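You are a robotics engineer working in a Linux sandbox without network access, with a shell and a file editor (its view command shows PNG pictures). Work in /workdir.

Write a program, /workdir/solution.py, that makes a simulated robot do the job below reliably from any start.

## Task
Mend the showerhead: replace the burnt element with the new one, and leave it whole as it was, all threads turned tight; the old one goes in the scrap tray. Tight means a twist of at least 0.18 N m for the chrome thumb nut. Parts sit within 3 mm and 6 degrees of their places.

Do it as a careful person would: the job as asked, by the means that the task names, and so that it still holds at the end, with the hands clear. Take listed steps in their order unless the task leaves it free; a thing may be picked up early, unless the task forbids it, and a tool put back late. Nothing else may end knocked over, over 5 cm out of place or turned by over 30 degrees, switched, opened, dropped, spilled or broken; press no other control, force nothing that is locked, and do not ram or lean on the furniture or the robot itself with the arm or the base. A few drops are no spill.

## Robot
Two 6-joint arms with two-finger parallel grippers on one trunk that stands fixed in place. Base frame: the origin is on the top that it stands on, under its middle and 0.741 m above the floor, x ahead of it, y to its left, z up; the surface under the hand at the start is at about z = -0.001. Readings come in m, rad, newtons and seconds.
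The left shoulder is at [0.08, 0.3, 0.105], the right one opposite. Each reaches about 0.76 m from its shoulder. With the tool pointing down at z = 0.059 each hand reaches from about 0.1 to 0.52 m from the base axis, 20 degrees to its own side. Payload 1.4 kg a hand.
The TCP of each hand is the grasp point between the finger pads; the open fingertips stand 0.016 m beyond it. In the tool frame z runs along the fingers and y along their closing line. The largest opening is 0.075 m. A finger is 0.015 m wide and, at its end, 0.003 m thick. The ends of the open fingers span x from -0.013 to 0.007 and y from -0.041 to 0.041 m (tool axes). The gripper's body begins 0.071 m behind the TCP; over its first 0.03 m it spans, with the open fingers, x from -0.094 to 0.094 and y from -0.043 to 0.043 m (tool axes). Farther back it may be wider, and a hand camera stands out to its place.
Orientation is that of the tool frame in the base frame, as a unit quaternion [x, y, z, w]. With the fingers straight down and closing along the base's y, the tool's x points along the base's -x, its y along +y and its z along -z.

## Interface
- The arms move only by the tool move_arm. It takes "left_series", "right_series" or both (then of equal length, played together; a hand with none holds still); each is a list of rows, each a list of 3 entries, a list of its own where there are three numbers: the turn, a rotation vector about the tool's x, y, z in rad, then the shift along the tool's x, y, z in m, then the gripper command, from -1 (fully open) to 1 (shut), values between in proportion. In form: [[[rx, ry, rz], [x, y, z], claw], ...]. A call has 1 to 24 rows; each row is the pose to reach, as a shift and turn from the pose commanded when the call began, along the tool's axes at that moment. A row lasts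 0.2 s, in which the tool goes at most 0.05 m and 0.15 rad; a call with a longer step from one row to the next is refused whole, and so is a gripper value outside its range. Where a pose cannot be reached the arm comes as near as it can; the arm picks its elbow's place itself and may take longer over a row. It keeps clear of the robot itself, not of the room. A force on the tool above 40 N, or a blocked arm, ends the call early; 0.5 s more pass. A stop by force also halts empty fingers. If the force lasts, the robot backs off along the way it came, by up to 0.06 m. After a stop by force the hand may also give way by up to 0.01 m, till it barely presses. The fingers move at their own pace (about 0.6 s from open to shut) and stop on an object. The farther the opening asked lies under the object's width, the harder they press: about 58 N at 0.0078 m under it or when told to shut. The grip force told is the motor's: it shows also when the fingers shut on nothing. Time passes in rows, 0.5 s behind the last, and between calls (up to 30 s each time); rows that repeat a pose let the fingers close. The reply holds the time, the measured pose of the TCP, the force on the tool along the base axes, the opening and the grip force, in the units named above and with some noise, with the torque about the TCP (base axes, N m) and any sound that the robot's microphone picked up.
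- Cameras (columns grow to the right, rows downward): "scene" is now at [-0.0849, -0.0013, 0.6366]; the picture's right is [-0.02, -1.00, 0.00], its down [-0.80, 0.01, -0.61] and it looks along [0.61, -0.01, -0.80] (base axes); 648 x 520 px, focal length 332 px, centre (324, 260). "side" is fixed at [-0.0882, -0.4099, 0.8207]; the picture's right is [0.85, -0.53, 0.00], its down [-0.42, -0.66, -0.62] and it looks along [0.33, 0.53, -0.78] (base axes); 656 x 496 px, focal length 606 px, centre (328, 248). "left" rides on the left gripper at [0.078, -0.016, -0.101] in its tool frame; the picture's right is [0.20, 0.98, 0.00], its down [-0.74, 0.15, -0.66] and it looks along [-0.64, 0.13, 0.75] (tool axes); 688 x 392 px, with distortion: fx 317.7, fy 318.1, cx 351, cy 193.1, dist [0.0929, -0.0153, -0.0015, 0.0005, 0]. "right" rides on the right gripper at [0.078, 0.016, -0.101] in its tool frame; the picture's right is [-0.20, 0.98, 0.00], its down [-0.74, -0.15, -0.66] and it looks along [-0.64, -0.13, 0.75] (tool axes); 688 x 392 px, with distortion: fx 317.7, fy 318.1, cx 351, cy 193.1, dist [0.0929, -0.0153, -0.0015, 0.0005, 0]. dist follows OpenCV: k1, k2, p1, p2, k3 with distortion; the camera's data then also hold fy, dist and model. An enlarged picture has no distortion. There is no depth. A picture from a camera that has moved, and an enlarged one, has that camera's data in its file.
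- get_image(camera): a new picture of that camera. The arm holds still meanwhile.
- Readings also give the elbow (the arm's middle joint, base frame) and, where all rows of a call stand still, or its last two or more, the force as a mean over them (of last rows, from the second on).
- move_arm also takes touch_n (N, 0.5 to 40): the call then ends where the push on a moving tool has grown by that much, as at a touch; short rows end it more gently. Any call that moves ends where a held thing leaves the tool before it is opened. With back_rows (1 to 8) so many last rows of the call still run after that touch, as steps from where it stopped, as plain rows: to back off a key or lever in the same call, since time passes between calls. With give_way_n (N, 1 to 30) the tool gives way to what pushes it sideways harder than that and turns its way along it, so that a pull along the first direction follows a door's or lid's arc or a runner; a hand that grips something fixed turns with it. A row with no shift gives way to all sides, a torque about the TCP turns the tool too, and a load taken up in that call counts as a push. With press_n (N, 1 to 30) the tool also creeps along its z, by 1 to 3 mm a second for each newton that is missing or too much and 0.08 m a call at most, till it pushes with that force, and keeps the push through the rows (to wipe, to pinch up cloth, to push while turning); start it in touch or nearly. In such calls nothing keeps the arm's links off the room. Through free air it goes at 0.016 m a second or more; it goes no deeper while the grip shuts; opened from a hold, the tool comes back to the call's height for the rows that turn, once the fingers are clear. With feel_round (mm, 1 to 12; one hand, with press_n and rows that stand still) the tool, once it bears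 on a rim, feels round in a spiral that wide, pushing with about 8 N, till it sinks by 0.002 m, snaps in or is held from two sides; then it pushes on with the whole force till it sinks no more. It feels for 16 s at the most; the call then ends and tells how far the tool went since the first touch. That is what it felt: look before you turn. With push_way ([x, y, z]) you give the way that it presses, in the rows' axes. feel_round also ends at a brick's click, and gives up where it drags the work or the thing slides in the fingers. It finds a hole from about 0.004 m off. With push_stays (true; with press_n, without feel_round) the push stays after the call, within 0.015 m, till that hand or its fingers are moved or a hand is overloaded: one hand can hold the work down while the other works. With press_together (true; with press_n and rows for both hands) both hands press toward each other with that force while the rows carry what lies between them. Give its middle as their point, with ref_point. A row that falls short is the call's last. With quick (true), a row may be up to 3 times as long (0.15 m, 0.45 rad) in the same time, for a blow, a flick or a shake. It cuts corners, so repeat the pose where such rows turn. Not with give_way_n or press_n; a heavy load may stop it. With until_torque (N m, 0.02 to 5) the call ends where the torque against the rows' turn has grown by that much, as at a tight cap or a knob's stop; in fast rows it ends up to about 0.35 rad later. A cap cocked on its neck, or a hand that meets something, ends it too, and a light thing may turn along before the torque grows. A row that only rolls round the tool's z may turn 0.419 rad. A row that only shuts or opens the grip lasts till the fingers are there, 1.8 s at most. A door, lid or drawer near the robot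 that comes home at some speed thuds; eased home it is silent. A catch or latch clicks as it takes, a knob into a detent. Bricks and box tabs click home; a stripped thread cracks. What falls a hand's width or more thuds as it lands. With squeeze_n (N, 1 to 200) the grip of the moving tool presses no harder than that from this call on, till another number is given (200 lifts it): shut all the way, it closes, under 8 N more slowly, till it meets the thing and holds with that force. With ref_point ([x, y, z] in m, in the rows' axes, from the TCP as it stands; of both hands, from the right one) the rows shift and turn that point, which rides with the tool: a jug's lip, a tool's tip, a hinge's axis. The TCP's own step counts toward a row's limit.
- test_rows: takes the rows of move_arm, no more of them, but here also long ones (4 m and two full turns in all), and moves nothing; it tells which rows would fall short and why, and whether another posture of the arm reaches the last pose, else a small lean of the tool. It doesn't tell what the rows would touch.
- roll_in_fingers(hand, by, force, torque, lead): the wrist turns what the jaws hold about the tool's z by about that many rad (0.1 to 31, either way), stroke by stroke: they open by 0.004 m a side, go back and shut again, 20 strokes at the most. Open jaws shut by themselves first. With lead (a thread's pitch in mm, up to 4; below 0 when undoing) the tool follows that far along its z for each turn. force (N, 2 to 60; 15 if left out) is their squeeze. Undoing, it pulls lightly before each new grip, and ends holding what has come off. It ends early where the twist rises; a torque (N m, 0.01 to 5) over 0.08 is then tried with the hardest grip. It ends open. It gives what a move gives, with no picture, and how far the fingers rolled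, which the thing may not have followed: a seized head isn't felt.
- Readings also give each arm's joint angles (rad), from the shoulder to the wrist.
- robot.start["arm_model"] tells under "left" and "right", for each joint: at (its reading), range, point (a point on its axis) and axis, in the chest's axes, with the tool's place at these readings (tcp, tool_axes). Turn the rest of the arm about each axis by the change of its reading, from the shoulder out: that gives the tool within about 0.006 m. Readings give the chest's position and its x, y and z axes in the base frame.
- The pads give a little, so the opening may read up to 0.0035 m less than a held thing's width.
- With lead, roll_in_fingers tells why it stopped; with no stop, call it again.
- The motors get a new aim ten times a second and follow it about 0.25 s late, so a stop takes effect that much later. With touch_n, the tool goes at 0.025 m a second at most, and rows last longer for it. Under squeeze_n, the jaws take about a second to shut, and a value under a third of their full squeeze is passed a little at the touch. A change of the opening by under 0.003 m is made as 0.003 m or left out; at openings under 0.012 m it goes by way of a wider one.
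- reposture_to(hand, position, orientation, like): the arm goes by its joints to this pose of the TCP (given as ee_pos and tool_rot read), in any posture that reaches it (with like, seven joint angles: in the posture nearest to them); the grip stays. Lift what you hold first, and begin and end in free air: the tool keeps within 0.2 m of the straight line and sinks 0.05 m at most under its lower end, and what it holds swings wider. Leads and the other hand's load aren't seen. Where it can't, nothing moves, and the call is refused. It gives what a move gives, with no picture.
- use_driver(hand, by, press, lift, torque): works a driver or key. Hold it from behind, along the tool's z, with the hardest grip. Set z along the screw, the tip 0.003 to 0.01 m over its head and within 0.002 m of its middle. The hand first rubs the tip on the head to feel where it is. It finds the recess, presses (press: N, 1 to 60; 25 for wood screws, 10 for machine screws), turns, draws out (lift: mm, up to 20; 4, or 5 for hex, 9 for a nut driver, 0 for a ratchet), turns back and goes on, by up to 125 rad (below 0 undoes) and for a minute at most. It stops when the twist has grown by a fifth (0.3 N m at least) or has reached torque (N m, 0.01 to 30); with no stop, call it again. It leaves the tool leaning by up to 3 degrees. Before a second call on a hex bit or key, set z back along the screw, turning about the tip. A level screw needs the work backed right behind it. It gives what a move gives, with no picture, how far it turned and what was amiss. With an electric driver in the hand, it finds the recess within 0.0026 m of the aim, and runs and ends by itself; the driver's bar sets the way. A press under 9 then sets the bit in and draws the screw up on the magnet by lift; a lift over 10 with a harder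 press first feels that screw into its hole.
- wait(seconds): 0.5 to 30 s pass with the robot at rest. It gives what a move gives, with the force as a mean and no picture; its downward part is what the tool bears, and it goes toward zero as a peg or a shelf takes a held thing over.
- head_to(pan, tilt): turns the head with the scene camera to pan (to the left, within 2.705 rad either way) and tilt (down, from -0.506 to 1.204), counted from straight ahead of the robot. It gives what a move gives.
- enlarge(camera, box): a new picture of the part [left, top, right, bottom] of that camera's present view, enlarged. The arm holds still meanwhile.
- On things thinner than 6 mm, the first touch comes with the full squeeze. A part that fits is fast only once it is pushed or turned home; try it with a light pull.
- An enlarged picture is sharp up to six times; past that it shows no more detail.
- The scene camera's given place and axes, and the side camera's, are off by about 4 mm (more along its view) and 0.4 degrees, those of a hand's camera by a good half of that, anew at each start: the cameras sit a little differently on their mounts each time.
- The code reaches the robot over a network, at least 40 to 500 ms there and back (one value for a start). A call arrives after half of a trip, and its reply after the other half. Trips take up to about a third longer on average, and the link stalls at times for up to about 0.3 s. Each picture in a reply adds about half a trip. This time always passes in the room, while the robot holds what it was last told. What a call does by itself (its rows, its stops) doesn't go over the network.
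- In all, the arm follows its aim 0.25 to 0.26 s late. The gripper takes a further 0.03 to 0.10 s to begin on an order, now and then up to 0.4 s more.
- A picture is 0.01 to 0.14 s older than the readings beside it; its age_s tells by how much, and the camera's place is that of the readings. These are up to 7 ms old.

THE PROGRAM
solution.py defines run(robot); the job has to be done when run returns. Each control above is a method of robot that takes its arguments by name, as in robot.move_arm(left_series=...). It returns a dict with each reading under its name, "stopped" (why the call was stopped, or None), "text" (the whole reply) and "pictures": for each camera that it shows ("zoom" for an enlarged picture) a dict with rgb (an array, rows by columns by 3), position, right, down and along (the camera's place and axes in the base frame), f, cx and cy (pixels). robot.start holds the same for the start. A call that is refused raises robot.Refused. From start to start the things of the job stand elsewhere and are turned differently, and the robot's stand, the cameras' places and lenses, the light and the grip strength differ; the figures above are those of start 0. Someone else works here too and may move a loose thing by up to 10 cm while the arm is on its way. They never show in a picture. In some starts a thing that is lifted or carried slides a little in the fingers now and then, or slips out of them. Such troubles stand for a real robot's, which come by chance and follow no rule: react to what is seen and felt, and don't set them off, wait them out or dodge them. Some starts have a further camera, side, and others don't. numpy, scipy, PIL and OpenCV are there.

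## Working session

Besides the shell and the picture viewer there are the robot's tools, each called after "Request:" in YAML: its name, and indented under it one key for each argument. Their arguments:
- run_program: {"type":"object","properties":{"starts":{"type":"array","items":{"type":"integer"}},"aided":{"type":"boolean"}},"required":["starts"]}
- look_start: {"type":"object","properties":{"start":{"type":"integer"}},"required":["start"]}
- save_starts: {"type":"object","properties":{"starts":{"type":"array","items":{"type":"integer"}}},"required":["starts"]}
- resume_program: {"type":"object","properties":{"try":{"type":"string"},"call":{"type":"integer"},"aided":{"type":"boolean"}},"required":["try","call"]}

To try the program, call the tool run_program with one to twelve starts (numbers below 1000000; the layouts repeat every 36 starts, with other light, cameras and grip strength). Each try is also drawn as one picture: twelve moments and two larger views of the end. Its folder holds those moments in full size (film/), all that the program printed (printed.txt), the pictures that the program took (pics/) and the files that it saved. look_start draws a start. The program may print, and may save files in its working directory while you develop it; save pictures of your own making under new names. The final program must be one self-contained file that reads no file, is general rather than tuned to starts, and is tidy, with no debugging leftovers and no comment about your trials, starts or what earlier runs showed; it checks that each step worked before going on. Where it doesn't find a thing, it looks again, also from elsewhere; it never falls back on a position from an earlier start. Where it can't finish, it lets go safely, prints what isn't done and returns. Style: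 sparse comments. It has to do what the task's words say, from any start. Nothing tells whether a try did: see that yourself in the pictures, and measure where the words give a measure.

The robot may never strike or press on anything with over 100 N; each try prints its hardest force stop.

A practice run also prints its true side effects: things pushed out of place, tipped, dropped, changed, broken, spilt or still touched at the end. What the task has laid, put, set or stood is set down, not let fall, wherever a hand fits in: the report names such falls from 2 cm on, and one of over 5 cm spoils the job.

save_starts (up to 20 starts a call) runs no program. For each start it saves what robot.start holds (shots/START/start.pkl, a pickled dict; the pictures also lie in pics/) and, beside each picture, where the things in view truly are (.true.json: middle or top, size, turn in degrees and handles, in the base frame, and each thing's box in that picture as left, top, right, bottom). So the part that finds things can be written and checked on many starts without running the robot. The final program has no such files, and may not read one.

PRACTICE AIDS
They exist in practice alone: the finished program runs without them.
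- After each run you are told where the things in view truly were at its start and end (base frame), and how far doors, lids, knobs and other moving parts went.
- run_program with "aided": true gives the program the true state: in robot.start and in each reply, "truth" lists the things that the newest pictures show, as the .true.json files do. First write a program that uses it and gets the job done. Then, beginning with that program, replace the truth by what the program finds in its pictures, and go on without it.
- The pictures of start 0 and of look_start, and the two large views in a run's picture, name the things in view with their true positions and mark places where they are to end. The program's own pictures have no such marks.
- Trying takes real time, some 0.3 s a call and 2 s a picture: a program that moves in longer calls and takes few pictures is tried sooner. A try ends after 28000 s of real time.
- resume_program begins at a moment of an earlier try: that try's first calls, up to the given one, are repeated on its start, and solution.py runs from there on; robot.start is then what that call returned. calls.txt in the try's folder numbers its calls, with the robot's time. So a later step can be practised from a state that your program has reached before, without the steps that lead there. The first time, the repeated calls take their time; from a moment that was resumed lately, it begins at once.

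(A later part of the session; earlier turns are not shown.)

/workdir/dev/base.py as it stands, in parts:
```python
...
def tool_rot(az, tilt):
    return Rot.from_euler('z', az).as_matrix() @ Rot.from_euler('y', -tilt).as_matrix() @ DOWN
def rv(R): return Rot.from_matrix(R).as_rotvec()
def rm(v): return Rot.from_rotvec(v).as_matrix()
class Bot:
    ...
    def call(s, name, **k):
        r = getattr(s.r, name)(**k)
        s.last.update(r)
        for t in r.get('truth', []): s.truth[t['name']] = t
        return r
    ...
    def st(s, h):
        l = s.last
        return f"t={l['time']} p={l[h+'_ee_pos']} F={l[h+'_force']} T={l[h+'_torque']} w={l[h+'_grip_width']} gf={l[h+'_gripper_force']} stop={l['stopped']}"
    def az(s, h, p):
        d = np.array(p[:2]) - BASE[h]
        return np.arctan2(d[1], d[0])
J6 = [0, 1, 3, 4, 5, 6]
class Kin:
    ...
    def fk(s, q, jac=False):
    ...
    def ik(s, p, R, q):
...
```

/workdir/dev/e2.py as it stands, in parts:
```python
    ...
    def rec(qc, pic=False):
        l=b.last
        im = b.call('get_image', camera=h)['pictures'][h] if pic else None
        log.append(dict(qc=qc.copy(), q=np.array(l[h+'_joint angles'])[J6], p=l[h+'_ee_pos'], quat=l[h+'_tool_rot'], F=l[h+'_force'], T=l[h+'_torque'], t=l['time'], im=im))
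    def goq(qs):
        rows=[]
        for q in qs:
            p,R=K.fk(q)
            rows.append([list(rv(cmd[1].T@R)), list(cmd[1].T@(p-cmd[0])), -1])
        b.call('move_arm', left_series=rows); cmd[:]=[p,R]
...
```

Request:
run_program:
  starts: [0]
  aided: true

```text
start 0: the program crashed; ended at 53 s after 95 calls; force stops 0; side effects: none; picture: runs/004_start0/film.png
truly, at the start (base frame, m): shower head body middle [0.362, 0.005, 0.055], turned -84.0 degrees; pale blue spray plate middle [0.359, 0.033, 0.072], turned -84.0 degrees; new element middle [0.283, 0.291, 0.021], turned -150.0 degrees; chrome thumb nut middle [0.359, 0.033, 0.108], turned -84.0 degrees; scrap tray inside top [0.274, -0.229, 0.003], turned -88.0 degrees; shower parts tray middle [0.307, 0.287, 0.006], turned -122.0 degrees; scrap tray middle [0.274, -0.229, 0.006], turned -88.0 degrees; shower head leaflet middle [0.569, 0.057, 0.132], turned -98.0 degrees
truly, at the end (base frame, m): shower head body middle [0.362, 0.005, 0.055], turned -84.0 degrees; pale blue spray plate middle [0.359, 0.033, 0.072], turned -84.0 degrees; new element middle [0.283, 0.291, 0.021], turned -150.0 degrees; chrome thumb nut middle [0.359, 0.033, 0.108], turned -84.0 degrees; scrap tray inside top [0.274, -0.229, 0.003], turned -88.0 degrees; scrap tray middle [0.274, -0.229, 0.006], turned -88.0 degrees; shower parts tray middle [0.307, 0.287, 0.006], turned -122.0 degrees; shower head leaflet middle [0.569, 0.057, 0.132], turned -98.0 degrees
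0.02, -0.02]
right_grip_width: 0.075
right_gripper_force: 0.1
right_joint angles: [0.012, 0.445, 0.0, 1.288, 1.41, 1.548, 0.021]
right_elbow: [0.1938, -0.2979, 0.3431]
chest position: [0.0001, 0.0, 0.1049]
chest axes: [[1.0, 0.0, 0.0], [0.0, 1.0, 0.0], [0.0, 0.0, 1.0]]
head pan, tilt: [-0.017, 0.92]
Traceback (most recent call last):
  File "solution.py", line 97, in run
    goq([q0+amp*10*(1-i/12)*(-1)**(i+rep) for i in range(1,13) for _ in range(2)]); rec(q0, True)
    ~~~^^^^^^^^^^^^^^^^^^^^^^^^^^^^^^^^^^^^^^^^^^^^^^^^^^^^^^^^^^^^^^^^^^^^^^^^^^^
  File "solution.py", line 89, in goq
    b.call('move_arm', left_series=rows); cmd[:]=[p,R]
    ~~~~~~^^^^^^^^^^^^^^^^^^^^^^^^^^^^^^
  File "solution.py", line 15, in call
    r = getattr(s.r, name)(**k)
Refused: row 1 steps farther than a row can; nothing moved
```

```bash
cd /workdir && python3 - <<'E'
s=open('dev/e2.py').read()
s=s.replace("goq([q0+amp*10*(1-i/12)*(-1)**(i+rep) for i in range(1,13) for _ in range(2)]); rec(q0, True)","pickle.dump((log, robot.start['arm_model']), open('log.pkl','wb')); goq([q0+amp*5*(-1)**rep]); goq([q0+amp*4*(1-i/12)*(-1)**(i+rep) for i in range(1,13) for _ in range(2)]); rec(q0, True)")
open('dev/e2.py','w').write(s)
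E
cat dev/base.py dev/e2.py > solution.py
```

```text
(no output)
```

Request:
run_program:
  starts: [0]
  aided: true

```text
start 0: the program ran to its end; ended at 72 s after 103 calls; force stops 0; side effects: none; picture: runs/005_start0/film.png
truly, at the start (base frame, m): shower head body middle [0.362, 0.005, 0.055], turned -84.0 degrees; pale blue spray plate middle [0.359, 0.033, 0.072], turned -84.0 degrees; new element middle [0.283, 0.291, 0.021], turned -150.0 degrees; chrome thumb nut middle [0.359, 0.033, 0.108], turned -84.0 degrees; scrap tray inside top [0.274, -0.229, 0.003], turned -88.0 degrees; shower parts tray middle [0.307, 0.287, 0.006], turned -122.0 degrees; scrap tray middle [0.274, -0.229, 0.006], turned -88.0 degrees; shower head leaflet middle [0.569, 0.057, 0.132], turned -98.0 degrees
truly, at the end (base frame, m): shower head body middle [0.362, 0.005, 0.055], turned -84.0 degrees; pale blue spray plate middle [0.359, 0.033, 0.072], turned -84.0 degrees; new element middle [0.283, 0.291, 0.021], turned -150.0 degrees; chrome thumb nut middle [0.359, 0.033, 0.108], turned -84.0 degrees; scrap tray inside top [0.274, -0.229, 0.003], turned -88.0 degrees; scrap tray middle [0.274, -0.229, 0.006], turned -88.0 degrees; shower parts tray middle [0.307, 0.287, 0.006], turned -122.0 degrees; shower head leaflet middle [0.569, 0.057, 0.132], turned -98.0 degrees
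0.02, -0.02]
right_grip_width: 0.075
right_gripper_force: 0.1
right_joint angles: [0.012, 0.445, 0.0, 1.288, 1.41, 1.548, 0.021]
right_elbow: [0.1938, -0.2979, 0.3431]
chest position: [0.0001, 0.0, 0.1049]
chest axes: [[1.0, 0.0, 0.0], [0.0, 1.0, 0.0], [0.0, 0.0, 1.0]]
head pan, tilt: [-0.017, 0.92]
```

```bash
cd /workdir && ls runs/005_start0; cat > tmp/a1.py <<'E'
exec(open('dev/base.py').read())
import glob
log,am=pickle.load(open(glob.glob('runs/005_start0/**/log.pkl',recursive=True)[0],'rb'))
K=Kin(am['left'],np.array([0,0,.105]))
q0=log[0]['qc']
for l in log:
    p,R,J=K.fk(l['q'],True)
    tau=J.T@np.r_[l['F'],l['T']]
    print(((l['qc']-q0)*1000).round(0)[[0]], ((l['q']-l['qc'])*1000).round(0), 'fkerr',((p-l['p'])*1000).round(1), 'tau', tau.round(2))
E
python3 tmp/a1.py
```

```text
calls.txt
film
film.png
log.pkl
pics
printed.txt
solution.py
[0.] [ -3.  15. -21.  47. -21.  19.] fkerr [-0.2  0.2 -0.2] tau [-0.02 -0.31 -0.7  -0.36 -0.04  0.02]
[0.] [ -1.  15. -19.  24. -19.  16.] fkerr [ 0.   0.3 -0.5] tau [-0.08 -0.21 -0.99 -0.71 -0.03  0.04]
[0.] [ -1.  15. -19.  24. -19.  16.] fkerr [ 0.   0.3 -0.5] tau [-0.07  0.01 -0.67 -0.57 -0.02  0.03]
[0.] [ -1.  15. -19.  24. -19.  16.] fkerr [ 0.   0.3 -0.5] tau [ 0.32 -0.38 -0.79 -0.42 -0.23  0.07]
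[3.] [ -1.  12. -17.  16. -18.  10.] fkerr [-0.1  0.2 -0.3] tau [-0.01 -0.45 -0.88 -0.44 -0.07  0.03]
[6.] [ -4.   9. -18.  10. -21.   4.] fkerr [ 0.1 -0.1  0. ] tau [ 0.09 -0.09 -0.79 -0.61 -0.1   0.03]
[9.] [ -7.   6. -18.   4. -20.  -1.] fkerr [0.3 0.1 0. ] tau [-0.07 -0.47 -1.   -0.56 -0.03 -0.03]
[12.] [-10.   3. -19.  -2. -21.  -7.] fkerr [0.5 0.  0.2] tau [ 0.02 -0.29 -0.89 -0.6  -0.05 -0.03]
[15.] [ -9.   0. -17.  -8. -25. -13.] fkerr [-0.  -0.4  0. ] tau [-0.03 -0.33 -0.85 -0.56 -0.04 -0.04]
[18.] [ -7.  -3. -15. -12. -20. -15.] fkerr [ 0.2  0.2 -0.1] tau [-0.29 -0.58 -1.06 -0.59  0.12 -0.08]
[21.] [ -5.  -6. -14. -18. -21. -16.] fkerr [-0.2  0.1  0.1] tau [-0.4  -0.33 -0.48 -0.25  0.17 -0.07]
[24.] [ -6.  -7. -17. -19. -22. -17.] fkerr [-0.6 -0.3 -0.5] tau [-0.19 -0.52 -0.46 -0.09  0.06 -0.06]
[27.] [ -7. -10. -17. -25. -21. -17.] fkerr [ 0.1 -0.1 -0.3] tau [-0.3  -0.42 -0.35 -0.07  0.12 -0.08]
[30.] [ -9. -13. -18. -25. -20. -16.] fkerr [0.3 0.3 0. ] tau [-0.31 -0.14 -0.08  0.02  0.12 -0.09]
[27.] [ -4.  -8. -15. -16. -12.  -9.] fkerr [ 0.3  0.4 -0.6] tau [-0.05 -0.08  0.05  0.05  0.03 -0.04]
[24.] [ -1.  -5. -12. -10.  -6.  -3.] fkerr [ 0.2  0.4 -0.7] tau [ 0.03 -0.3  -0.25 -0.05 -0.06  0.02]
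[21.] [ 0. -4. -9. -4. -2.  3.] fkerr [-0. -0.  0.] tau [-0.11  0.03 -0.18 -0.21  0.04  0.  ]
[18.] [ 0. -1. -6.  0.  2.  8.] fkerr [ 0.4 -0.1  0.1] tau [-0.08 -0.27 -0.67 -0.4   0.07  0.02]
[15.] [ 3.  2. -3.  6.  8. 14.] fkerr [ 0.3 -0.2  0.1] tau [-0.17 -0.01 -0.05 -0.02  0.11  0.04]
[12.] [ 6.  5.  0. 12. 12. 14.] fkerr [-0.3 -0.5 -0. ] tau [ 0.47 -0.04 -0.06  0.02 -0.21  0.1 ]
[9.] [ 7.  8.  3. 18. 18. 17.] fkerr [-0.1 -0.1 -0.2] tau [ 0.37  0.25  0.27  0.09 -0.15  0.08]
[6.] [10. 11.  4. 24. 21. 19.] fkerr [ 0.2 -0.3  0.4] tau [ 0.2   0.15  0.11  0.03 -0.09  0.08]
[3.] [13. 14.  7. 23. 27. 24.] fkerr [-0.  -0.5  0.1] tau [ 0.23  0.48  0.5   0.17 -0.1   0.07]
[0.] [ 6. 17. 10. 22. 17. 14.] fkerr [ 0.1 -0.1  0.1] tau [ 0.25  0.58  0.45  0.05 -0.13  0.12]
[-3.] [ 7. 18. 13. 18. 18. 13.] fkerr [ 0.3 -0.2  0.5] tau [ 0.24  0.35 -0.1  -0.28 -0.08  0.07]
[-6.] [ 8. 21. 16. 20. 21. 15.] fkerr [ 0.5 -0.   0.2] tau [ 0.26  0.78  0.85  0.25 -0.11  0.04]
[-9.] [10. 24. 19. 25. 23. 16.] fkerr [-0.2 -0.2  0.1] tau [ 0.16  0.73  0.88  0.35 -0.05  0.08]
[-12.] [ 9. 25. 22. 22. 24. 17.] fkerr [-0.3  0.   0.2] tau [ 0.14  0.83  0.77  0.19 -0.03  0.08]
[-15.] [ 9. 27. 24. 21. 25. 20.] fkerr [0.2 0.2 0. ] tau [ 0.39  0.72  0.82  0.31 -0.14  0.08]
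[-18.] [ 8. 28. 16. 25. 20. 15.] fkerr [ 0.1  0.2 -0.6] tau [0.03 0.48 0.44 0.13 0.06 0.02]
[-21.] [ 9. 24. 19. 23. 19. 18.] fkerr [-0.5 -0.1 -0.2] tau [ 0.16  0.7   0.48 -0.01 -0.05  0.07]
[-24.] [11. 25. 20. 27. 25. 18.] fkerr [ 0.5 -0.2  0.4] tau [ 0.33  0.5   0.52  0.19 -0.12  0.06]
[-27.] [10. 23. 23. 26. 24. 23.] fkerr [-0.1 -0.1  0.1] tau [0.05 0.54 0.51 0.13 0.02 0.06]
[-30.] [ 8. 22. 21. 27. 18. 15.] fkerr [-0.  -0.3  0.4] tau [ 0.33  0.59  0.5   0.12 -0.14  0.09]
[-27.] [ 5. 18. 18. 15. 14.  9.] fkerr [0.1 0.1 0.3] tau [-0.23  0.22  0.01 -0.08  0.11  0.04]
[-24.] [ 4. 16. 15.  9.  8.  3.] fkerr [ 0.1 -0.   0.1] tau [ 0.41  0.68  0.79  0.27 -0.2   0.07]
[-21.] [-1. 13. 14.  3.  2. -3.] fkerr [ 0.   0.4 -0.5] tau [ 0.41  0.45  0.1  -0.17 -0.15  0.03]
[-18.] [ 1. 10. 11. -3. -3. -8.] fkerr [-0.3 -0.1 -0.5] tau [-0.12  0.44  0.17 -0.13  0.1  -0.07]
[-15.] [ -2.   7.   8.  -9.  -9. -14.] fkerr [-0.2 -0.2 -0.4] tau [ 0.36  0.21 -0.23 -0.35 -0.17 -0.01]
[-12.] [ -3.   4.   5. -15. -13. -16.] fkerr [-0.1 -0.2 -0.3] tau [-0.16 -0.25 -0.39 -0.22  0.08 -0.11]
[-9.] [ -6.   1.   2. -19. -19. -17.] fkerr [-0.4 -0.1 -0.4] tau [-0.2   0.19  0.11 -0.07  0.07 -0.1 ]
[-6.] [ -6.  -2.  -1. -23. -21. -16.] fkerr [-0.2  0.1  0. ] tau [-0.26 -0.06 -0.16 -0.14  0.11 -0.11]
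[-3.] [ -5.  -5.  -4. -26. -17. -13.] fkerr [0.2 0.  0.1] tau [-0.52 -0.02 -0.12 -0.15  0.24 -0.13]
[0.] [ -3.  -8.  -7. -25. -18. -12.] fkerr [-0.2 -0.1  0.1] tau [-0.43 -0.07 -0.22 -0.2   0.19 -0.13]
[3.] [ -6. -11. -10. -25. -24. -15.] fkerr [-0.5 -0.1  0.3] tau [-0.16 -0.46 -0.13  0.14  0.08 -0.06]
[6.] [ -7. -14. -13. -28. -23. -17.] fkerr [-0.1 -0.1  0.5] tau [-0.08 -0.47 -0.38 -0.07  0.01 -0.06]
[9.] [ -1. -13. -16. -23. -16. -11.] fkerr [-0.3 -0.1  0.3] tau [-0.17 -0.36 -0.33 -0.12  0.05 -0.05]
[12.] [ -4. -16. -12. -26. -19. -15.] fkerr [-0.6 -0.1 -0.4] tau [-0.15 -0.37 -0.36 -0.1   0.03 -0.04]
[15.] [ -4. -16. -12. -29. -20. -14.] fkerr [ 0.  -0.1 -0.1] tau [-0.15 -0.52 -0.58 -0.23  0.04 -0.04]
[0.] [1. 1. 2. 1. 3. 2.] fkerr [-0.   0.2  0.2] tau [-0.06 -0.05 -0.23 -0.13  0.01  0.  ]
[0.] [-3.  1.  2. -2. -4. -3.] fkerr [ 0.1 -0.1  0.3] tau [ 0.01  0.32  0.65  0.36 -0.01 -0.01]
[0.] [1. 1. 2. 7. 2. 2.] fkerr [ 0.  -0.  -0.2] tau [-0.28  0.05 -0.13 -0.14  0.13 -0.  ]
```

```bash
cd /workdir && cat > tmp/a2.py <<'E'
exec(open('dev/base.py').read())
log,am=pickle.load(open('runs/005_start0/log.pkl','rb'))
K=Kin(am['left'],np.array([0,0,.105]))
L=[l for l in log if l['im'] is not None]
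def cam(im):
    R=Rot.from_matrix(np.array([im['right'],im['down'],im['along']]).T).as_matrix()
    return np.array(im['position']),R,np.array([[im['f'],0,im['cx']-.5],[0,im['fy'],im['cy']-.5],[0,0,1]]),np.array(im['dist'])
g0=cv2.cvtColor(L[0]['im']['rgb'],cv2.COLOR_RGB2GRAY)
cv2.imwrite('tmp/a.png',L[0]['im']['rgb'][::-1,::-1,::-1])
pts=cv2.goodFeaturesToTrack(g0,300,0.02,6)
from scipy.optimize import least_squares
tr=[];ok=np.ones(len(pts),bool)
for l in L:
    g=cv2.cvtColor(l['im']['rgb'],cv2.COLOR_RGB2GRAY)
    p,s,e=cv2.calcOpticalFlowPyrLK(g0,g,pts,None,winSize=(15,15),maxLevel=4)
    pb,s2,e=cv2.calcOpticalFlowPyrLK(g,g0,p,None,winSize=(15,15),maxLevel=4)
    good=(s[:,0]>0)&(np.linalg.norm(pb-pts,axis=2)[:,0]<0.3)
    tr.append(p[:,0]); ok&=good
tr=np.array(tr); ok&=tr.std(0).sum(1)>3
tr=tr[:,ok]; print(ok.sum())
c0,R0,Kc,D=cam(L[0]['im'])
n0=cv2.undistortPoints(tr[0][:,None],Kc,D)[:,0]; rays=np.c_[n0,np.ones(len(n0))]@R0.T
# leaflet plane approx
nrm=np.array([np.cos(np.radians(-8))*0.94,np.sin(np.radians(-8))*0.94,-0.34]); P0=np.array([0.569,0.057,0.265])
t=((P0-c0)@nrm)/(rays@nrm); X=c0+rays*t[:,None]
m=(X[:,2]>0.01)&(X[:,2]<0.26)&(abs(X[:,1]-0.057)<0.2); X=X[m]; tr=tr[:,m]; print(m.sum())
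for l,p in zip(L,tr):
    c,R,_,_=cam(l['im']); n=cv2.undistortPoints(p[:,None],Kc,D)[:,0]
    _,_,J=K.fk(l['q'],True)
    W=c+np.array([0,0,.18])
    def f(x):
        Q=rm(x); Y=(X-(W+Q@(c-W)))@(Q@R); return (Y[:,:2]/Y[:,2:]-n).ravel()*318
    r=least_squares(f,np.zeros(3),loss='soft_l1',f_scale=0.2)
    print(((l['q']-L[0]['q'])*1000).round(0), 'true-read wrist mrad', (np.linalg.solve(J[3:,3:],r.x)*1000).round(1), np.median(abs(r.fun)).round(2))
E
python3 tmp/a2.py
```

```text
62
46
[0. 0. 0. 0. 0. 0.] true-read wrist mrad [0. 0. 0.] 0.0
[0. 0. 2. 0. 3. 0.] true-read wrist mrad [-0.4  0.7  0.7] 0.11
[ 0.  0.  5.  0. 10.  1.] true-read wrist mrad [-0.1  1.1 -1. ] 0.12
[ 0.  0.  7.  0. 15.  1.] true-read wrist mrad [-1.4  1.5 -0.6] 0.09
[ 4.  0. 12.  0. 17.  1.] true-read wrist mrad [-1.7  1.3 -2.3] 0.09
[ 9.  0. 17.  2. 28.  5.] true-read wrist mrad [-3.   1.9 -3.2] 0.11
[14.  0. 21.  2. 33. 10.] true-read wrist mrad [-3.3  2.  -1.1] 0.09
[16.  2. 21.  7. 38. 15.] true-read wrist mrad [-3.6  2.6 -1.8] 0.13
[18.  2. 24.  7. 45. 21.] true-read wrist mrad [-4.   2.2 -2.5] 0.09
[19.  2. 26. 13. 52. 28.] true-read wrist mrad [-5.3  2.8 -1.7] 0.13
[21.  4. 26. 16. 54. 29.] true-read wrist mrad [-4.7  2.9 -2. ] 0.12
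[21.  4. 26. 16. 54. 29.] true-read wrist mrad [-4.1  2.7 -2.7] 0.12
[19.  2. 26. 16. 52. 29.] true-read wrist mrad [-3.5  2.1 -6.1] 0.2
[16.  2. 26. 14. 50. 28.] true-read wrist mrad [-2.1  0.9 -7.8] 0.18
[16.  2. 26. 14. 50. 28.] true-read wrist mrad [-2.3  0.4 -8.3] 0.12
[16.  2. 26. 14. 48. 22.] true-read wrist mrad [-1.8  1.5 -9.5] 0.13
[14.  2. 26. 14. 48. 19.] true-read wrist mrad [-1.1  1.  -9.8] 0.14
[14.  2. 24. 14. 45. 15.] true-read wrist mrad [-0.3  1.  -9.3] 0.13
[14.  2. 24.  7. 45. 14.] true-read wrist mrad [-0.8  0.5 -9.2] 0.11
[ 4.  2. 24.  0. 29. -2.] true-read wrist mrad [ 0.6  0.4 -9.4] 0.12
[  2.   0.  24. -10.  24.  -9.] true-read wrist mrad [ 1.2  0.2 -8.8] 0.1
[  0.   0.  24. -14.  21. -13.] true-read wrist mrad [ 1.5 -0.3 -9.5] 0.13
[ -1.   0.  24. -15.  17. -18.] true-read wrist mrad [ 2.1 -0.9 -9.4] 0.13
[ -5.  -2.  24. -24.  12. -23.] true-read wrist mrad [ 2.8 -0.8 -9.8] 0.15
[ -8.  -3.  23. -31.   7. -26.] true-read wrist mrad [ 2.4 -1.4 -8.6] 0.14
[-12.  -5.  12. -33.  -4. -37.] true-read wrist mrad [ 3.  -1.5 -8.7] 0.18
[-14. -12.  12. -41. -11. -40.] true-read wrist mrad [ 3.8 -2.7 -7.5] 0.12
[-15. -14.  10. -43. -11. -46.] true-read wrist mrad [ 3.8 -2.9 -6.8] 0.13
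[-19. -19.  10. -50. -18. -47.] true-read wrist mrad [ 4.1 -2.7 -7.6] 0.14
[-24. -23.   5. -55. -30. -61.] true-read wrist mrad [ 5.6 -4.  -7. ] 0.18
[-24. -24.   5. -61. -28. -61.] true-read wrist mrad [ 4.8 -4.4 -4.9] 0.14
[-22. -23.   5. -61. -28. -61.] true-read wrist mrad [ 3.9 -3.  -3.9] 0.14
[-24. -23.   7. -61. -28. -61.] true-read wrist mrad [ 3.7 -3.9 -6.8] 0.15
[-19. -23.   7. -61. -27. -60.] true-read wrist mrad [ 3.3 -2.2 -0.5] 0.12
[-19. -23.   7. -61. -27. -60.] true-read wrist mrad [ 3.1 -2.  -0.7] 0.12
[-17. -23.   7. -61. -25. -56.] true-read wrist mrad [ 1.8 -1.1 -0.5] 0.14
[-17. -23.   7. -59. -25. -51.] true-read wrist mrad [ 0.7 -1.3 -0.2] 0.13
[-14. -23.   7. -57. -21. -44.] true-read wrist mrad [ 0.4 -1.4  1.1] 0.11
[-10. -23.   7. -54. -11. -35.] true-read wrist mrad [ 0.2 -0.8  0.5] 0.09
[ -5. -23.   7. -47.  -6. -28.] true-read wrist mrad [-0.7 -0.4  0.1] 0.09
[ -5. -23.   7. -41.  -6. -25.] true-read wrist mrad [-1.8  0.1  0.7] 0.08
[ -3. -23.   7. -38.   1. -21.] true-read wrist mrad [-2.3 -0.2 -0.3] 0.08
[  6. -19.   7. -27.  14.  -9.] true-read wrist mrad [-2.1  0.8 -0.5] 0.1
[  6. -19.  14. -24.  17.  -7.] true-read wrist mrad [-2.5  1.1 -0.5] 0.09
[  9. -16.  17. -21.  22.   0.] true-read wrist mrad [-4.2  1.5 -2. ] 0.2
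[ -1. -14.  16. -21.  15. -14.] true-read wrist mrad [-0.1 -0.8 -5.7] 0.08
[ -5. -14.  16. -24.   8. -19.] true-read wrist mrad [-0.5  0.1 -4.8] 0.08
[ -1. -14.  16. -15.  14. -14.] true-read wrist mrad [ 0.6 -0.8 -6.1] 0.1
```

```bash
cd /workdir
cat >> dev/base.py <<'E'
BAND = np.array([7, 22, 18, 25, 21, 16]) * 1e-3
CAM_AT = {'left': np.array([0.078, -0.016, -0.101]), 'right': np.array([0.078, 0.016, -0.101])}
class Arm:
    def __init__(s, b, h):
        s.b, s.h = b, h
        s.K = Kin(b.r.start['arm_model'][h] if 'arm_model' in b.r.start else pickle.load(open('/workdir/shots/0/start.pkl','rb'))['arm_model'][h], np.array([0, 0, 0.105]))
        s.p, s.R = b.pose(h); s.q = s.joints(); s.claw = -1.
    def joints(s): return np.array(s.b.last[s.h+'_joint angles'])[J6]
    def pose(s): return s.b.pose(s.h)
    def sync(s, p, R):
        s.b.call('reposture_to', hand=s.h, position=list(p), orientation=list(Rot.from_matrix(R).as_quat()))
        s.p, s.R = np.array(p), R; s.q = s.K.ik(s.p, R, s.joints())
    def play(s, poses, **k):
        for i in range(0, len(poses), 24):
            part = poses[i:i+24]
            rows = [[list(rv(s.R.T @ R)), list(s.R.T @ (p - s.p)), s.claw] for p, R in part]
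            r = s.b.call('move_arm', **{s.h+'_series': rows}, **k)
            s.p, s.R = part[-1]; s.q = s.K.ik(s.p, s.R, s.joints())
            if r['stopped']: print('STOP', r['stopped']); break
        return r
    def line(s, p, R, step=0.03, rstep=0.13):
        w = rv(R @ s.R.T); d = p - s.p
        n = int(max(1, np.ceil(np.linalg.norm(d)/step), np.ceil(np.linalg.norm(w)/rstep)))
        return [(s.p + d*i/n, rm(w*i/n) @ s.R) for i in range(1, n+1)]
    def shake(s, p, R, amps=(1.1,1.1,-1.05,-1.05,1,1,-.95,-.95,.85,.85,-.75,-.75,0)):
        q = s.K.ik(p, R, s.q)
        return [s.K.fk(q + a*BAND) for a in amps]
    def go(s, p, R=None, settle=True, step=0.03, **k):
        p = np.array(p, float); R = s.R if R is None else R
        r = s.play(s.line(p, R, step) + ([(p, R)] + s.shake(p, R) if settle else []), **k)
        p0, R0 = s.pose()
        print(' go', s.h, 'err', ((p0-p)*1000).round(1), np.degrees(rv(R0 @ R.T)).round(2), s.b.st(s.h))
        return r
    def grip(s, c, **k):
        s.claw = c
        return s.play([(s.p, s.R)]*2, **k)
def zoom(b, cam, box):
    return b.call('enlarge', camera=cam, box=[float(x) for x in box])['pictures']['zoom']
E
cat > dev/e3.py <<'E'
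def run(robot):
    b = Bot(robot)
    nut = np.array(b.truth['chrome thumb nut']['centre']); log=[]
    for h in ('right','left'):
        A = Arm(b, h); home=(A.p+[0,0,0.02], tool_rot(0, .3))
        A.sync(*home)
        a = b.az(h, nut)
        for da, dist, z, tilt in [(0,0.26,0.10,50),(-.6,0.24,0.10,50),(0,0.16,0.21,25),(.5,0.13,0.2,25)]:
            aa = a+da*(1 if h=='right' else -1)
            R = tool_rot(aa, np.radians(tilt)); c = np.r_[nut[:2]-dist*np.array([np.cos(aa),np.sin(aa)]), z]
            if z>0.15: A.go(np.r_[A.p[:2],0.16], settle=False)
            A.go(c - R@CAM_AT[h], R)
            log.append((h, A.joints(), A.pose(), b.call('get_image', camera=h)['pictures'][h], zoom(b, h, [130,10,560,255])))
        if h=='left':
            e = np.array(b.truth['new element']['centre']); a=b.az(h,e)
            for tilt in (25,10):
                A.go(np.r_[e[:2],0.15], tool_rot(a, np.radians(tilt)), settle=False)
                A.go(e+[0,0,0.06])
                log.append((h, A.joints(), A.pose(), b.call('get_image', camera=h)['pictures'][h], zoom(b, h, [190,0,500,177])))
        A.go(np.r_[A.p[:2],0.16], settle=False)
        A.go(*home)
    pickle.dump((log, b.truth), open('log.pkl','wb'))
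E
cat dev/base.py dev/e3.py > solution.py
```

```text
(no output)
```

Request:
run_program:
  starts: [0,1]
  aided: true

```text
start 0: the program crashed; ended at 19 s after 13 calls; force stops 0; side effects: none; picture: runs/006_start0/film.png
truly, at the start (base frame, m): shower head body middle [0.362, 0.005, 0.055], turned -84.0 degrees; pale blue spray plate middle [0.359, 0.033, 0.072], turned -84.0 degrees; new element middle [0.283, 0.291, 0.021], turned -150.0 degrees; chrome thumb nut middle [0.359, 0.033, 0.108], turned -84.0 degrees; scrap tray inside top [0.274, -0.229, 0.003], turned -88.0 degrees; shower parts tray middle [0.307, 0.287, 0.006], turned -122.0 degrees; scrap tray middle [0.274, -0.229, 0.006], turned -88.0 degrees; shower head leaflet middle [0.569, 0.057, 0.132], turned -98.0 degrees
truly, at the end (base frame, m): shower head body middle [0.362, 0.005, 0.055], turned -84.0 degrees; pale blue spray plate middle [0.359, 0.033, 0.072], turned -84.0 degrees; new element middle [0.283, 0.291, 0.021], turned -150.0 degrees; chrome thumb nut middle [0.359, 0.033, 0.108], turned -84.0 degrees; scrap tray inside top [0.274, -0.229, 0.003], turned -88.0 degrees; shower parts tray middle [0.307, 0.287, 0.006], turned -122.0 degrees; shower head leaflet middle [0.569, 0.057, 0.132], turned -98.0 degrees; scrap tray middle [0.274, -0.229, 0.006], turned -88.0 degrees
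 go right err [-1.4 -0.8 -2.4] [-0.56  0.72 -0.12] t=6.2 p=[0.281, -0.0771, 0.0924] F=[0.9, 0.8, 0.2] T=[0.01, 0.02, 0.02] w=0.075 gf=0.0 stop=None
 go right err [-1.3  0.8 -1.2] [-0.15  0.05 -0.08] t=11.1 p=[0.2522, -0.0084, 0.0936] F=[0.3, 0.0, -0.9] T=[0.09, -0.07, 0.01] w=0.075 gf=0.1 stop=None
 go right err [ 2.4  5.6 -7.2] [ 0.54 -0.12 -0.15] t=12.7 p=[0.2559, -0.0036, 0.1528] F=[0.6, -0.2, -1.5] T=[0.07, -0.03, 0.01] w=0.075 gf=0.1 stop=None
 go right err [-0.5  1.4  1.4] [-0.16  0.02 -0.01] t=17.4 p=[0.3393, -0.011, 0.1528] F=[0.1, 0.4, -1.1] T=[-0.03, -0.01, -0.04] w=0.075 gf=0.1 stop=None
 go right err [ 0.9  3.1 -0.4] [ 0.35 -0.51 -0.08] t=18.7 p=[0.3407, -0.0093, 0.1596] F=[-1.2, -1.7, -2.1] T=[0.05, -0.06, 0.02] w=0.075 gf=0.1 stop=None
Traceback (most recent call last):
  File "solution.py", line 119, in run
    A.go(c - R@CAM_AT[h], R)
    ~~~~^^^^^^^^^^^^^^^^^^^^
  File "solution.py", line 99, in go
    r = s.play(s.line(p, R, step) + ([(p, R)] + s.shake(p, R) if settle else []), **k)
  File "solution.py", line 86, in play
    r = s.b.call('move_arm', **{s.h+'_series': rows}, **k)
  File "solution.py", line 15, in call
    r = getattr(s.r, name)(**k)
Refused: row 8 steps farther than a row can; nothing moved

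start 1: the program crashed; ended at 1 s after 2 calls; force stops 0; side effects: none; picture: runs/006_start1/film.png
truly, at the start (base frame, m): shower head body middle [0.197, -0.061, 0.052], turned -123.0 degrees; pale blue spray plate middle [0.213, -0.037, 0.07], turned -123.0 degrees; new element middle [0.291, 0.117, 0.019], turned -90.0 degrees; chrome thumb nut middle [0.213, -0.037, 0.106], turned -123.0 degrees; scrap tray inside top [0.246, -0.276, 0.001], turned -108.0 degrees; scrap tray middle [0.246, -0.276, 0.003], turned -108.0 degrees; shower parts tray middle [0.272, 0.187, 0.003], turned -94.0 degrees; shower head leaflet middle [0.557, 0.03, 0.129], turned -82.0 degrees
truly, at the end (base frame, m): shower head body middle [0.197, -0.061, 0.052], turned -123.0 degrees; pale blue spray plate middle [0.213, -0.037, 0.07], turned -123.0 degrees; new element middle [0.291, 0.117, 0.019], turned -90.0 degrees; chrome thumb nut middle [0.213, -0.037, 0.106], turned -123.0 degrees; scrap tray inside top [0.246, -0.276, 0.001], turned -108.0 degrees; shower parts tray middle [0.272, 0.187, 0.003], turned -94.0 degrees; scrap tray middle [0.246, -0.276, 0.003], turned -108.0 degrees; shower head leaflet middle [0.557, 0.03, 0.129], turned -82.0 degrees
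Traceback (most recent call last):
  File "solution.py", line 119, in run
    A.go(c - R@CAM_AT[h], R)
    ~~~~^^^^^^^^^^^^^^^^^^^^
  File "solution.py", line 99, in go
    r = s.play(s.line(p, R, step) + ([(p, R)] + s.shake(p, R) if settle else []), **k)
  File "solution.py", line 86, in play
    r = s.b.call('move_arm', **{s.h+'_series': rows}, **k)
  File "solution.py", line 15, in call
    r = getattr(s.r, name)(**k)
Refused: row 14 steps farther than a row can; nothing moved
```

```bash
cd /workdir && sed -i 's/^BAND = .*/BAND = np.array([7, 22, -18, 25, -21, 16]) * 1e-3/' dev/base.py && cat dev/base.py dev/e3.py > solution.py
```

```text
(no output)
```

Request:
run_program:
  starts: [0,6]
  aided: true

```text
start 0: the program ran to its end; ended at 72 s after 43 calls; force stops 0; side effects: none; picture: runs/007_start0/film.png
truly, at the start (base frame, m): shower head body middle [0.362, 0.005, 0.055], turned -84.0 degrees; pale blue spray plate middle [0.359, 0.033, 0.072], turned -84.0 degrees; new element middle [0.283, 0.291, 0.021], turned -150.0 degrees; chrome thumb nut middle [0.359, 0.033, 0.108], turned -84.0 degrees; scrap tray inside top [0.274, -0.229, 0.003], turned -88.0 degrees; shower parts tray middle [0.307, 0.287, 0.006], turned -122.0 degrees; scrap tray middle [0.274, -0.229, 0.006], turned -88.0 degrees; shower head leaflet middle [0.569, 0.057, 0.132], turned -98.0 degrees
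truly, at the end (base frame, m): shower head body middle [0.362, 0.005, 0.055], turned -84.0 degrees; pale blue spray plate middle [0.359, 0.033, 0.072], turned -84.0 degrees; new element middle [0.36, 0.233, 0.021], turned -149.0 degrees; chrome thumb nut middle [0.359, 0.033, 0.108], turned -84.0 degrees; scrap tray inside top [0.274, -0.229, 0.003], turned -88.0 degrees; shower parts tray middle [0.307, 0.287, 0.006], turned -122.0 degrees; scrap tray middle [0.274, -0.229, 0.006], turned -88.0 degrees; shower head leaflet middle [0.569, 0.057, 0.132], turned -98.0 degrees
p=[0.3388, -0.0119, 0.1531] F=[-0.1, 0.4, -1.0] T=[-0.03, 0.0, -0.06] w=0.075 gf=0.1 stop=None
 go right err [1.1 2.5 0.2] [ 0.67 -0.62 -0.16] t=18.7 p=[0.3409, -0.0099, 0.1602] F=[-1.5, -1.9, -2.2] T=[0.06, -0.06, 0.0] w=0.075 gf=0.1 stop=None
 go right err [-4.  -0.3 -3.4] [-0.43  0.56 -0.26] t=22.9 p=[0.3668, 0.0128, 0.138] F=[-1.4, -1.6, -1.4] T=[0.03, -0.01, 0.0] w=0.075 gf=0.0 stop=None
 go right err [0.6 3.6 0.3] [ 1.22 -1.16 -0.18] t=24.2 p=[0.3714, 0.0167, 0.1603] F=[-2.3, -1.5, -2.5] T=[0.04, -0.04, -0.04] w=0.075 gf=0.0 stop=None
 go right err [-1.2  1.  -4.7] [ 0.13  0.64 -0.1 ] t=30.4 p=[0.3993, -0.29, 0.1379] F=[-1.3, -0.3, -0.3] T=[0.03, 0.02, -0.03] w=0.075 gf=0.1 stop=None
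 go left err [ 0.6 -0.1  0.7] [-0.09 -0.13 -0.02] t=36.5 p=[0.2714, 0.1331, 0.0955] F=[0.4, 0.4, -0.2] T=[0.03, 0.01, 0.0] w=0.075 gf=0.1 stop=None
 go left err [-1.7  2.1 -2.4] [0.29 0.45 0.04] t=41.4 p=[0.2478, 0.0654, 0.0924] F=[0.5, 0.1, -0.4] T=[-0.05, -0.02, -0.02] w=0.075 gf=0.1 stop=None
 go left err [ 2.1 -5.  -7.2] [-0.6   0.14  0.02] t=42.9 p=[0.2516, 0.0583, 0.1528] F=[0.4, -0.4, -1.5] T=[-0.03, 0.01, -0.04] w=0.075 gf=0.0 stop=None
 go left err [-0.1  2.  -2.1] [0.56 0.22 0.24] t=47.6 p=[0.3348, 0.078, 0.1493] F=[-0.4, -0.6, -1.2] T=[0.0, -0.05, 0.03] w=0.075 gf=0.0 stop=None
 go left err [ 1.   1.2 -5.8] [ 0.3  -0.07  0.31] t=48.8 p=[0.3359, 0.0772, 0.1542] F=[-1.0, 2.0, -2.1] T=[0.0, -0.03, 0.01] w=0.075 gf=0.1 stop=None
 go left err [-1.4  0.8 -0.9] [ 0.49 -0.05  0.12] t=53.0 p=[0.3671, 0.0548, 0.1405] F=[-0.4, 0.0, -0.9] T=[0.04, -0.03, 0.02] w=0.075 gf=0.0 stop=None
 go left err [10.2 -5.5  4.8] [-0.64 -1.61 -1.82] t=56.0 p=[0.2932, 0.2855, 0.1548] F=[2.5, 0.0, 2.5] T=[-0.07, -0.06, -0.02] w=0.075 gf=0.0 stop=None
 go left err [ 0.  -2.3  0.6] [-0.15 -0.18 -0.19] t=60.1 p=[0.283, 0.2887, 0.0816] F=[-0.6, 0.1, 0.3] T=[0.0, -0.01, 0.01] w=0.075 gf=0.1 stop=None
 go left err [ 9.4 -2.5 -4.4] [-0.32 -3.09 -0.01] t=61.7 p=[0.2924, 0.2885, 0.1456] F=[-2.7, 0.8, -2.2] T=[-0.01, -0.06, 0.0] w=0.075 gf=0.0 stop=None
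 go left err [-0.7 -0.8 -1.4] [-0.14  0.36 -0.  ] t=65.7 p=[0.2823, 0.2902, 0.0796] F=[0.9, -0.3, -0.1] T=[-0.01, -0.02, -0.02] w=0.075 gf=0.0 stop=None
 go left err [ 7.8 -1.5 -4.7] [-0.16 -1.02 -0.  ] t=67.5 p=[0.2908, 0.2895, 0.1553] F=[-1.3, 0.3, -1.2] T=[-0.02, -0.05, 0.04] w=0.075 gf=0.0 stop=None
 go left err [-1.2 -2.5 -4.2] [-0.19  0.64 -0.26] t=71.8 p=[0.398, 0.2887, 0.1313] F=[-0.3, 0.3, 0.0] T=[-0.02, -0.02, 0.0] w=0.075 gf=0.2 stop=None

start 6: the program ran to its end; ended at 79 s after 43 calls; force stops 0; side effects: none; picture: runs/007_start6/film.png
truly, at the start (base frame, m): shower head body middle [0.273, -0.012, 0.052], turned -106.0 degrees; pale blue spray plate middle [0.281, 0.015, 0.07], turned -106.0 degrees; new element middle [0.281, 0.213, 0.019], turned 70.0 degrees; chrome thumb nut middle [0.281, 0.015, 0.106], turned -106.0 degrees; scrap tray inside top [0.312, -0.269, 0.001], turned -58.0 degrees; scrap tray middle [0.312, -0.269, 0.003], turned -58.0 degrees; shower parts tray middle [0.302, 0.242, 0.003], turned -107.0 degrees; shower head leaflet middle [0.582, 0.006, 0.129], turned -86.0 degrees
truly, at the end (base frame, m): shower head body middle [0.273, -0.012, 0.052], turned -106.0 degrees; pale blue spray plate middle [0.281, 0.015, 0.07], turned -106.0 degrees; new element middle [0.281, 0.213, 0.019], turned 70.0 degrees; chrome thumb nut middle [0.281, 0.015, 0.106], turned -106.0 degrees; scrap tray inside top [0.312, -0.269, 0.001], turned -58.0 degrees; scrap tray middle [0.312, -0.269, 0.003], turned -58.0 degrees; shower parts tray middle [0.302, 0.242, 0.003], turned -107.0 degrees; shower head leaflet middle [0.582, 0.006, 0.129], turned -86.0 degrees
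.0315, 0.1485] F=[0.1, 0.9, -0.9] T=[-0.01, -0.02, 0.01] w=0.075 gf=0.0 stop=None
 go right err [-1.1  1.4 -8.7] [-0.14  0.08 -0.09] t=20.5 p=[0.2662, -0.031, 0.1513] F=[-1.5, -1.0, -2.6] T=[0.06, -0.02, -0.03] w=0.075 gf=0.0 stop=None
 go right err [-2.   0.  -2.7] [-0.29  0.07  0.19] t=24.8 p=[0.293, -0.0033, 0.1387] F=[-1.6, -1.3, -1.5] T=[0.04, -0.03, 0.02] w=0.075 gf=0.1 stop=None
 go right err [ 0.4  2.4 -1.7] [ 0.58 -0.57  0.22] t=26.7 p=[0.2954, -0.0009, 0.1583] F=[-2.6, -1.9, -2.0] T=[0.07, -0.08, -0.01] w=0.075 gf=0.1 stop=None
 go right err [-1.5 -0.4 -3.8] [-0.13  0.64  0.1 ] t=33.4 p=[0.3967, -0.2933, 0.1428] F=[-0.3, 0.4, -0.8] T=[0.03, -0.01, 0.0] w=0.075 gf=0.0 stop=None
 go left err [-0.5 -0.6  3.1] [-0.67 -0.46  0.02] t=39.9 p=[0.212, 0.1289, 0.0979] F=[-1.7, 0.0, 0.9] T=[0.0, -0.01, 0.02] w=0.075 gf=0.0 stop=None
 go left err [-1.4  2.3 -2.6] [ 0.38  0.28 -0.03] t=45.3 p=[0.1774, 0.067, 0.0922] F=[0.8, 1.5, 0.0] T=[0.01, 0.01, 0.0] w=0.075 gf=0.0 stop=None
 go left err [ 0.8 -5.3 -7.6] [-0.46  0.16  0.09] t=47.4 p=[0.1796, 0.0594, 0.1524] F=[1.0, -0.4, -1.8] T=[-0.08, 0.01, -0.02] w=0.075 gf=0.1 stop=None
 go left err [-1.3  0.5 -3.9] [ 0.7   0.46 -0.23] t=52.2 p=[0.2638, 0.0621, 0.1475] F=[0.0, 0.4, -1.1] T=[0.01, -0.01, 0.02] w=0.075 gf=0.0 stop=None
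 go left err [-0.8 -0.5 -8.3] [ 0.42  0.22 -0.12] t=54.0 p=[0.2643, 0.0611, 0.1517] F=[-0.7, 0.3, -2.1] T=[-0.06, -0.03, -0.01] w=0.075 gf=0.1 stop=None
 go left err [-1.9 -0.5 -2. ] [ 0.48  0.47 -0.1 ] t=58.3 p=[0.2923, 0.0335, 0.1394] F=[0.3, -0.7, 0.2] T=[0.0, 0.01, 0.0] w=0.075 gf=0.0 stop=None
 go left err [ 8.1 -6.6  5.7] [-1.05 -1.14 -1.99] t=61.5 p=[0.2891, 0.2064, 0.1557] F=[2.8, -1.1, 2.0] T=[-0.05, -0.06, -0.07] w=0.075 gf=0.2 stop=None
 go left err [ 0.7 -0.3  0.5] [-0.01  0.07 -0.24] t=65.6 p=[0.2817, 0.2127, 0.0795] F=[0.6, 0.6, -0.3] T=[0.02, -0.01, 0.02] w=0.075 gf=0.0 stop=None
 go left err [ 8.2 -3.6 -2. ] [-1.18 -2.88 -0.46] t=67.8 p=[0.2892, 0.2094, 0.148] F=[-2.1, 0.4, -2.4] T=[-0.02, -0.04, -0.06] w=0.075 gf=0.0 stop=None
 go left err [ 1.1 -0.6  0. ] [ 0.01 -0.04  0.09] t=71.9 p=[0.2821, 0.2124, 0.079] F=[1.0, -1.3, -0.2] T=[0.03, 0.04, 0.03] w=0.075 gf=0.2 stop=None
 go left err [ 8.5 -3.4 -5.2] [-0.57 -1.34 -0.05] t=74.1 p=[0.2895, 0.2096, 0.1548] F=[-1.6, 0.2, -2.1] T=[-0.02, -0.03, -0.06] w=0.075 gf=0.1 stop=None
 go left err [-1.  -0.3 -1.4] [ 0.03  0.64 -0.23] t=78.6 p=[0.3976, 0.2908, 0.1378] F=[1.7, -0.8, 0.5] T=[-0.02, -0.01, -0.01] w=0.075 gf=0.0 stop=None
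```

```bash
cd /workdir && python3 - <<'E'
import pickle,cv2,numpy as np
log,tr=pickle.load(open('runs/007_start6/log.pkl','rb'))
ims=[log[i][4]['rgb'][::-1,::-1,::-1] for i in (0,2,4,7,8,9)]
cv2.imwrite('tmp/a.png',np.vstack([np.hstack(ims[i:i+2]) for i in (0,2,4)]))
print({k:v for k,v in log[0][4].items() if k!='rgb'})
E
```

```text
{'position': array([ 0.1305, -0.1993,  0.0994]), 'right': array([-0.7222,  0.6745,  0.1535]), 'down': array([ 0.1118, -0.1051,  0.9881]), 'along': array([6.826e-01, 7.308e-01, 5.000e-04]), 'f': 516.2, 'cx': 353.1, 'cy': 288.3, 'age_s': 0.034}
```

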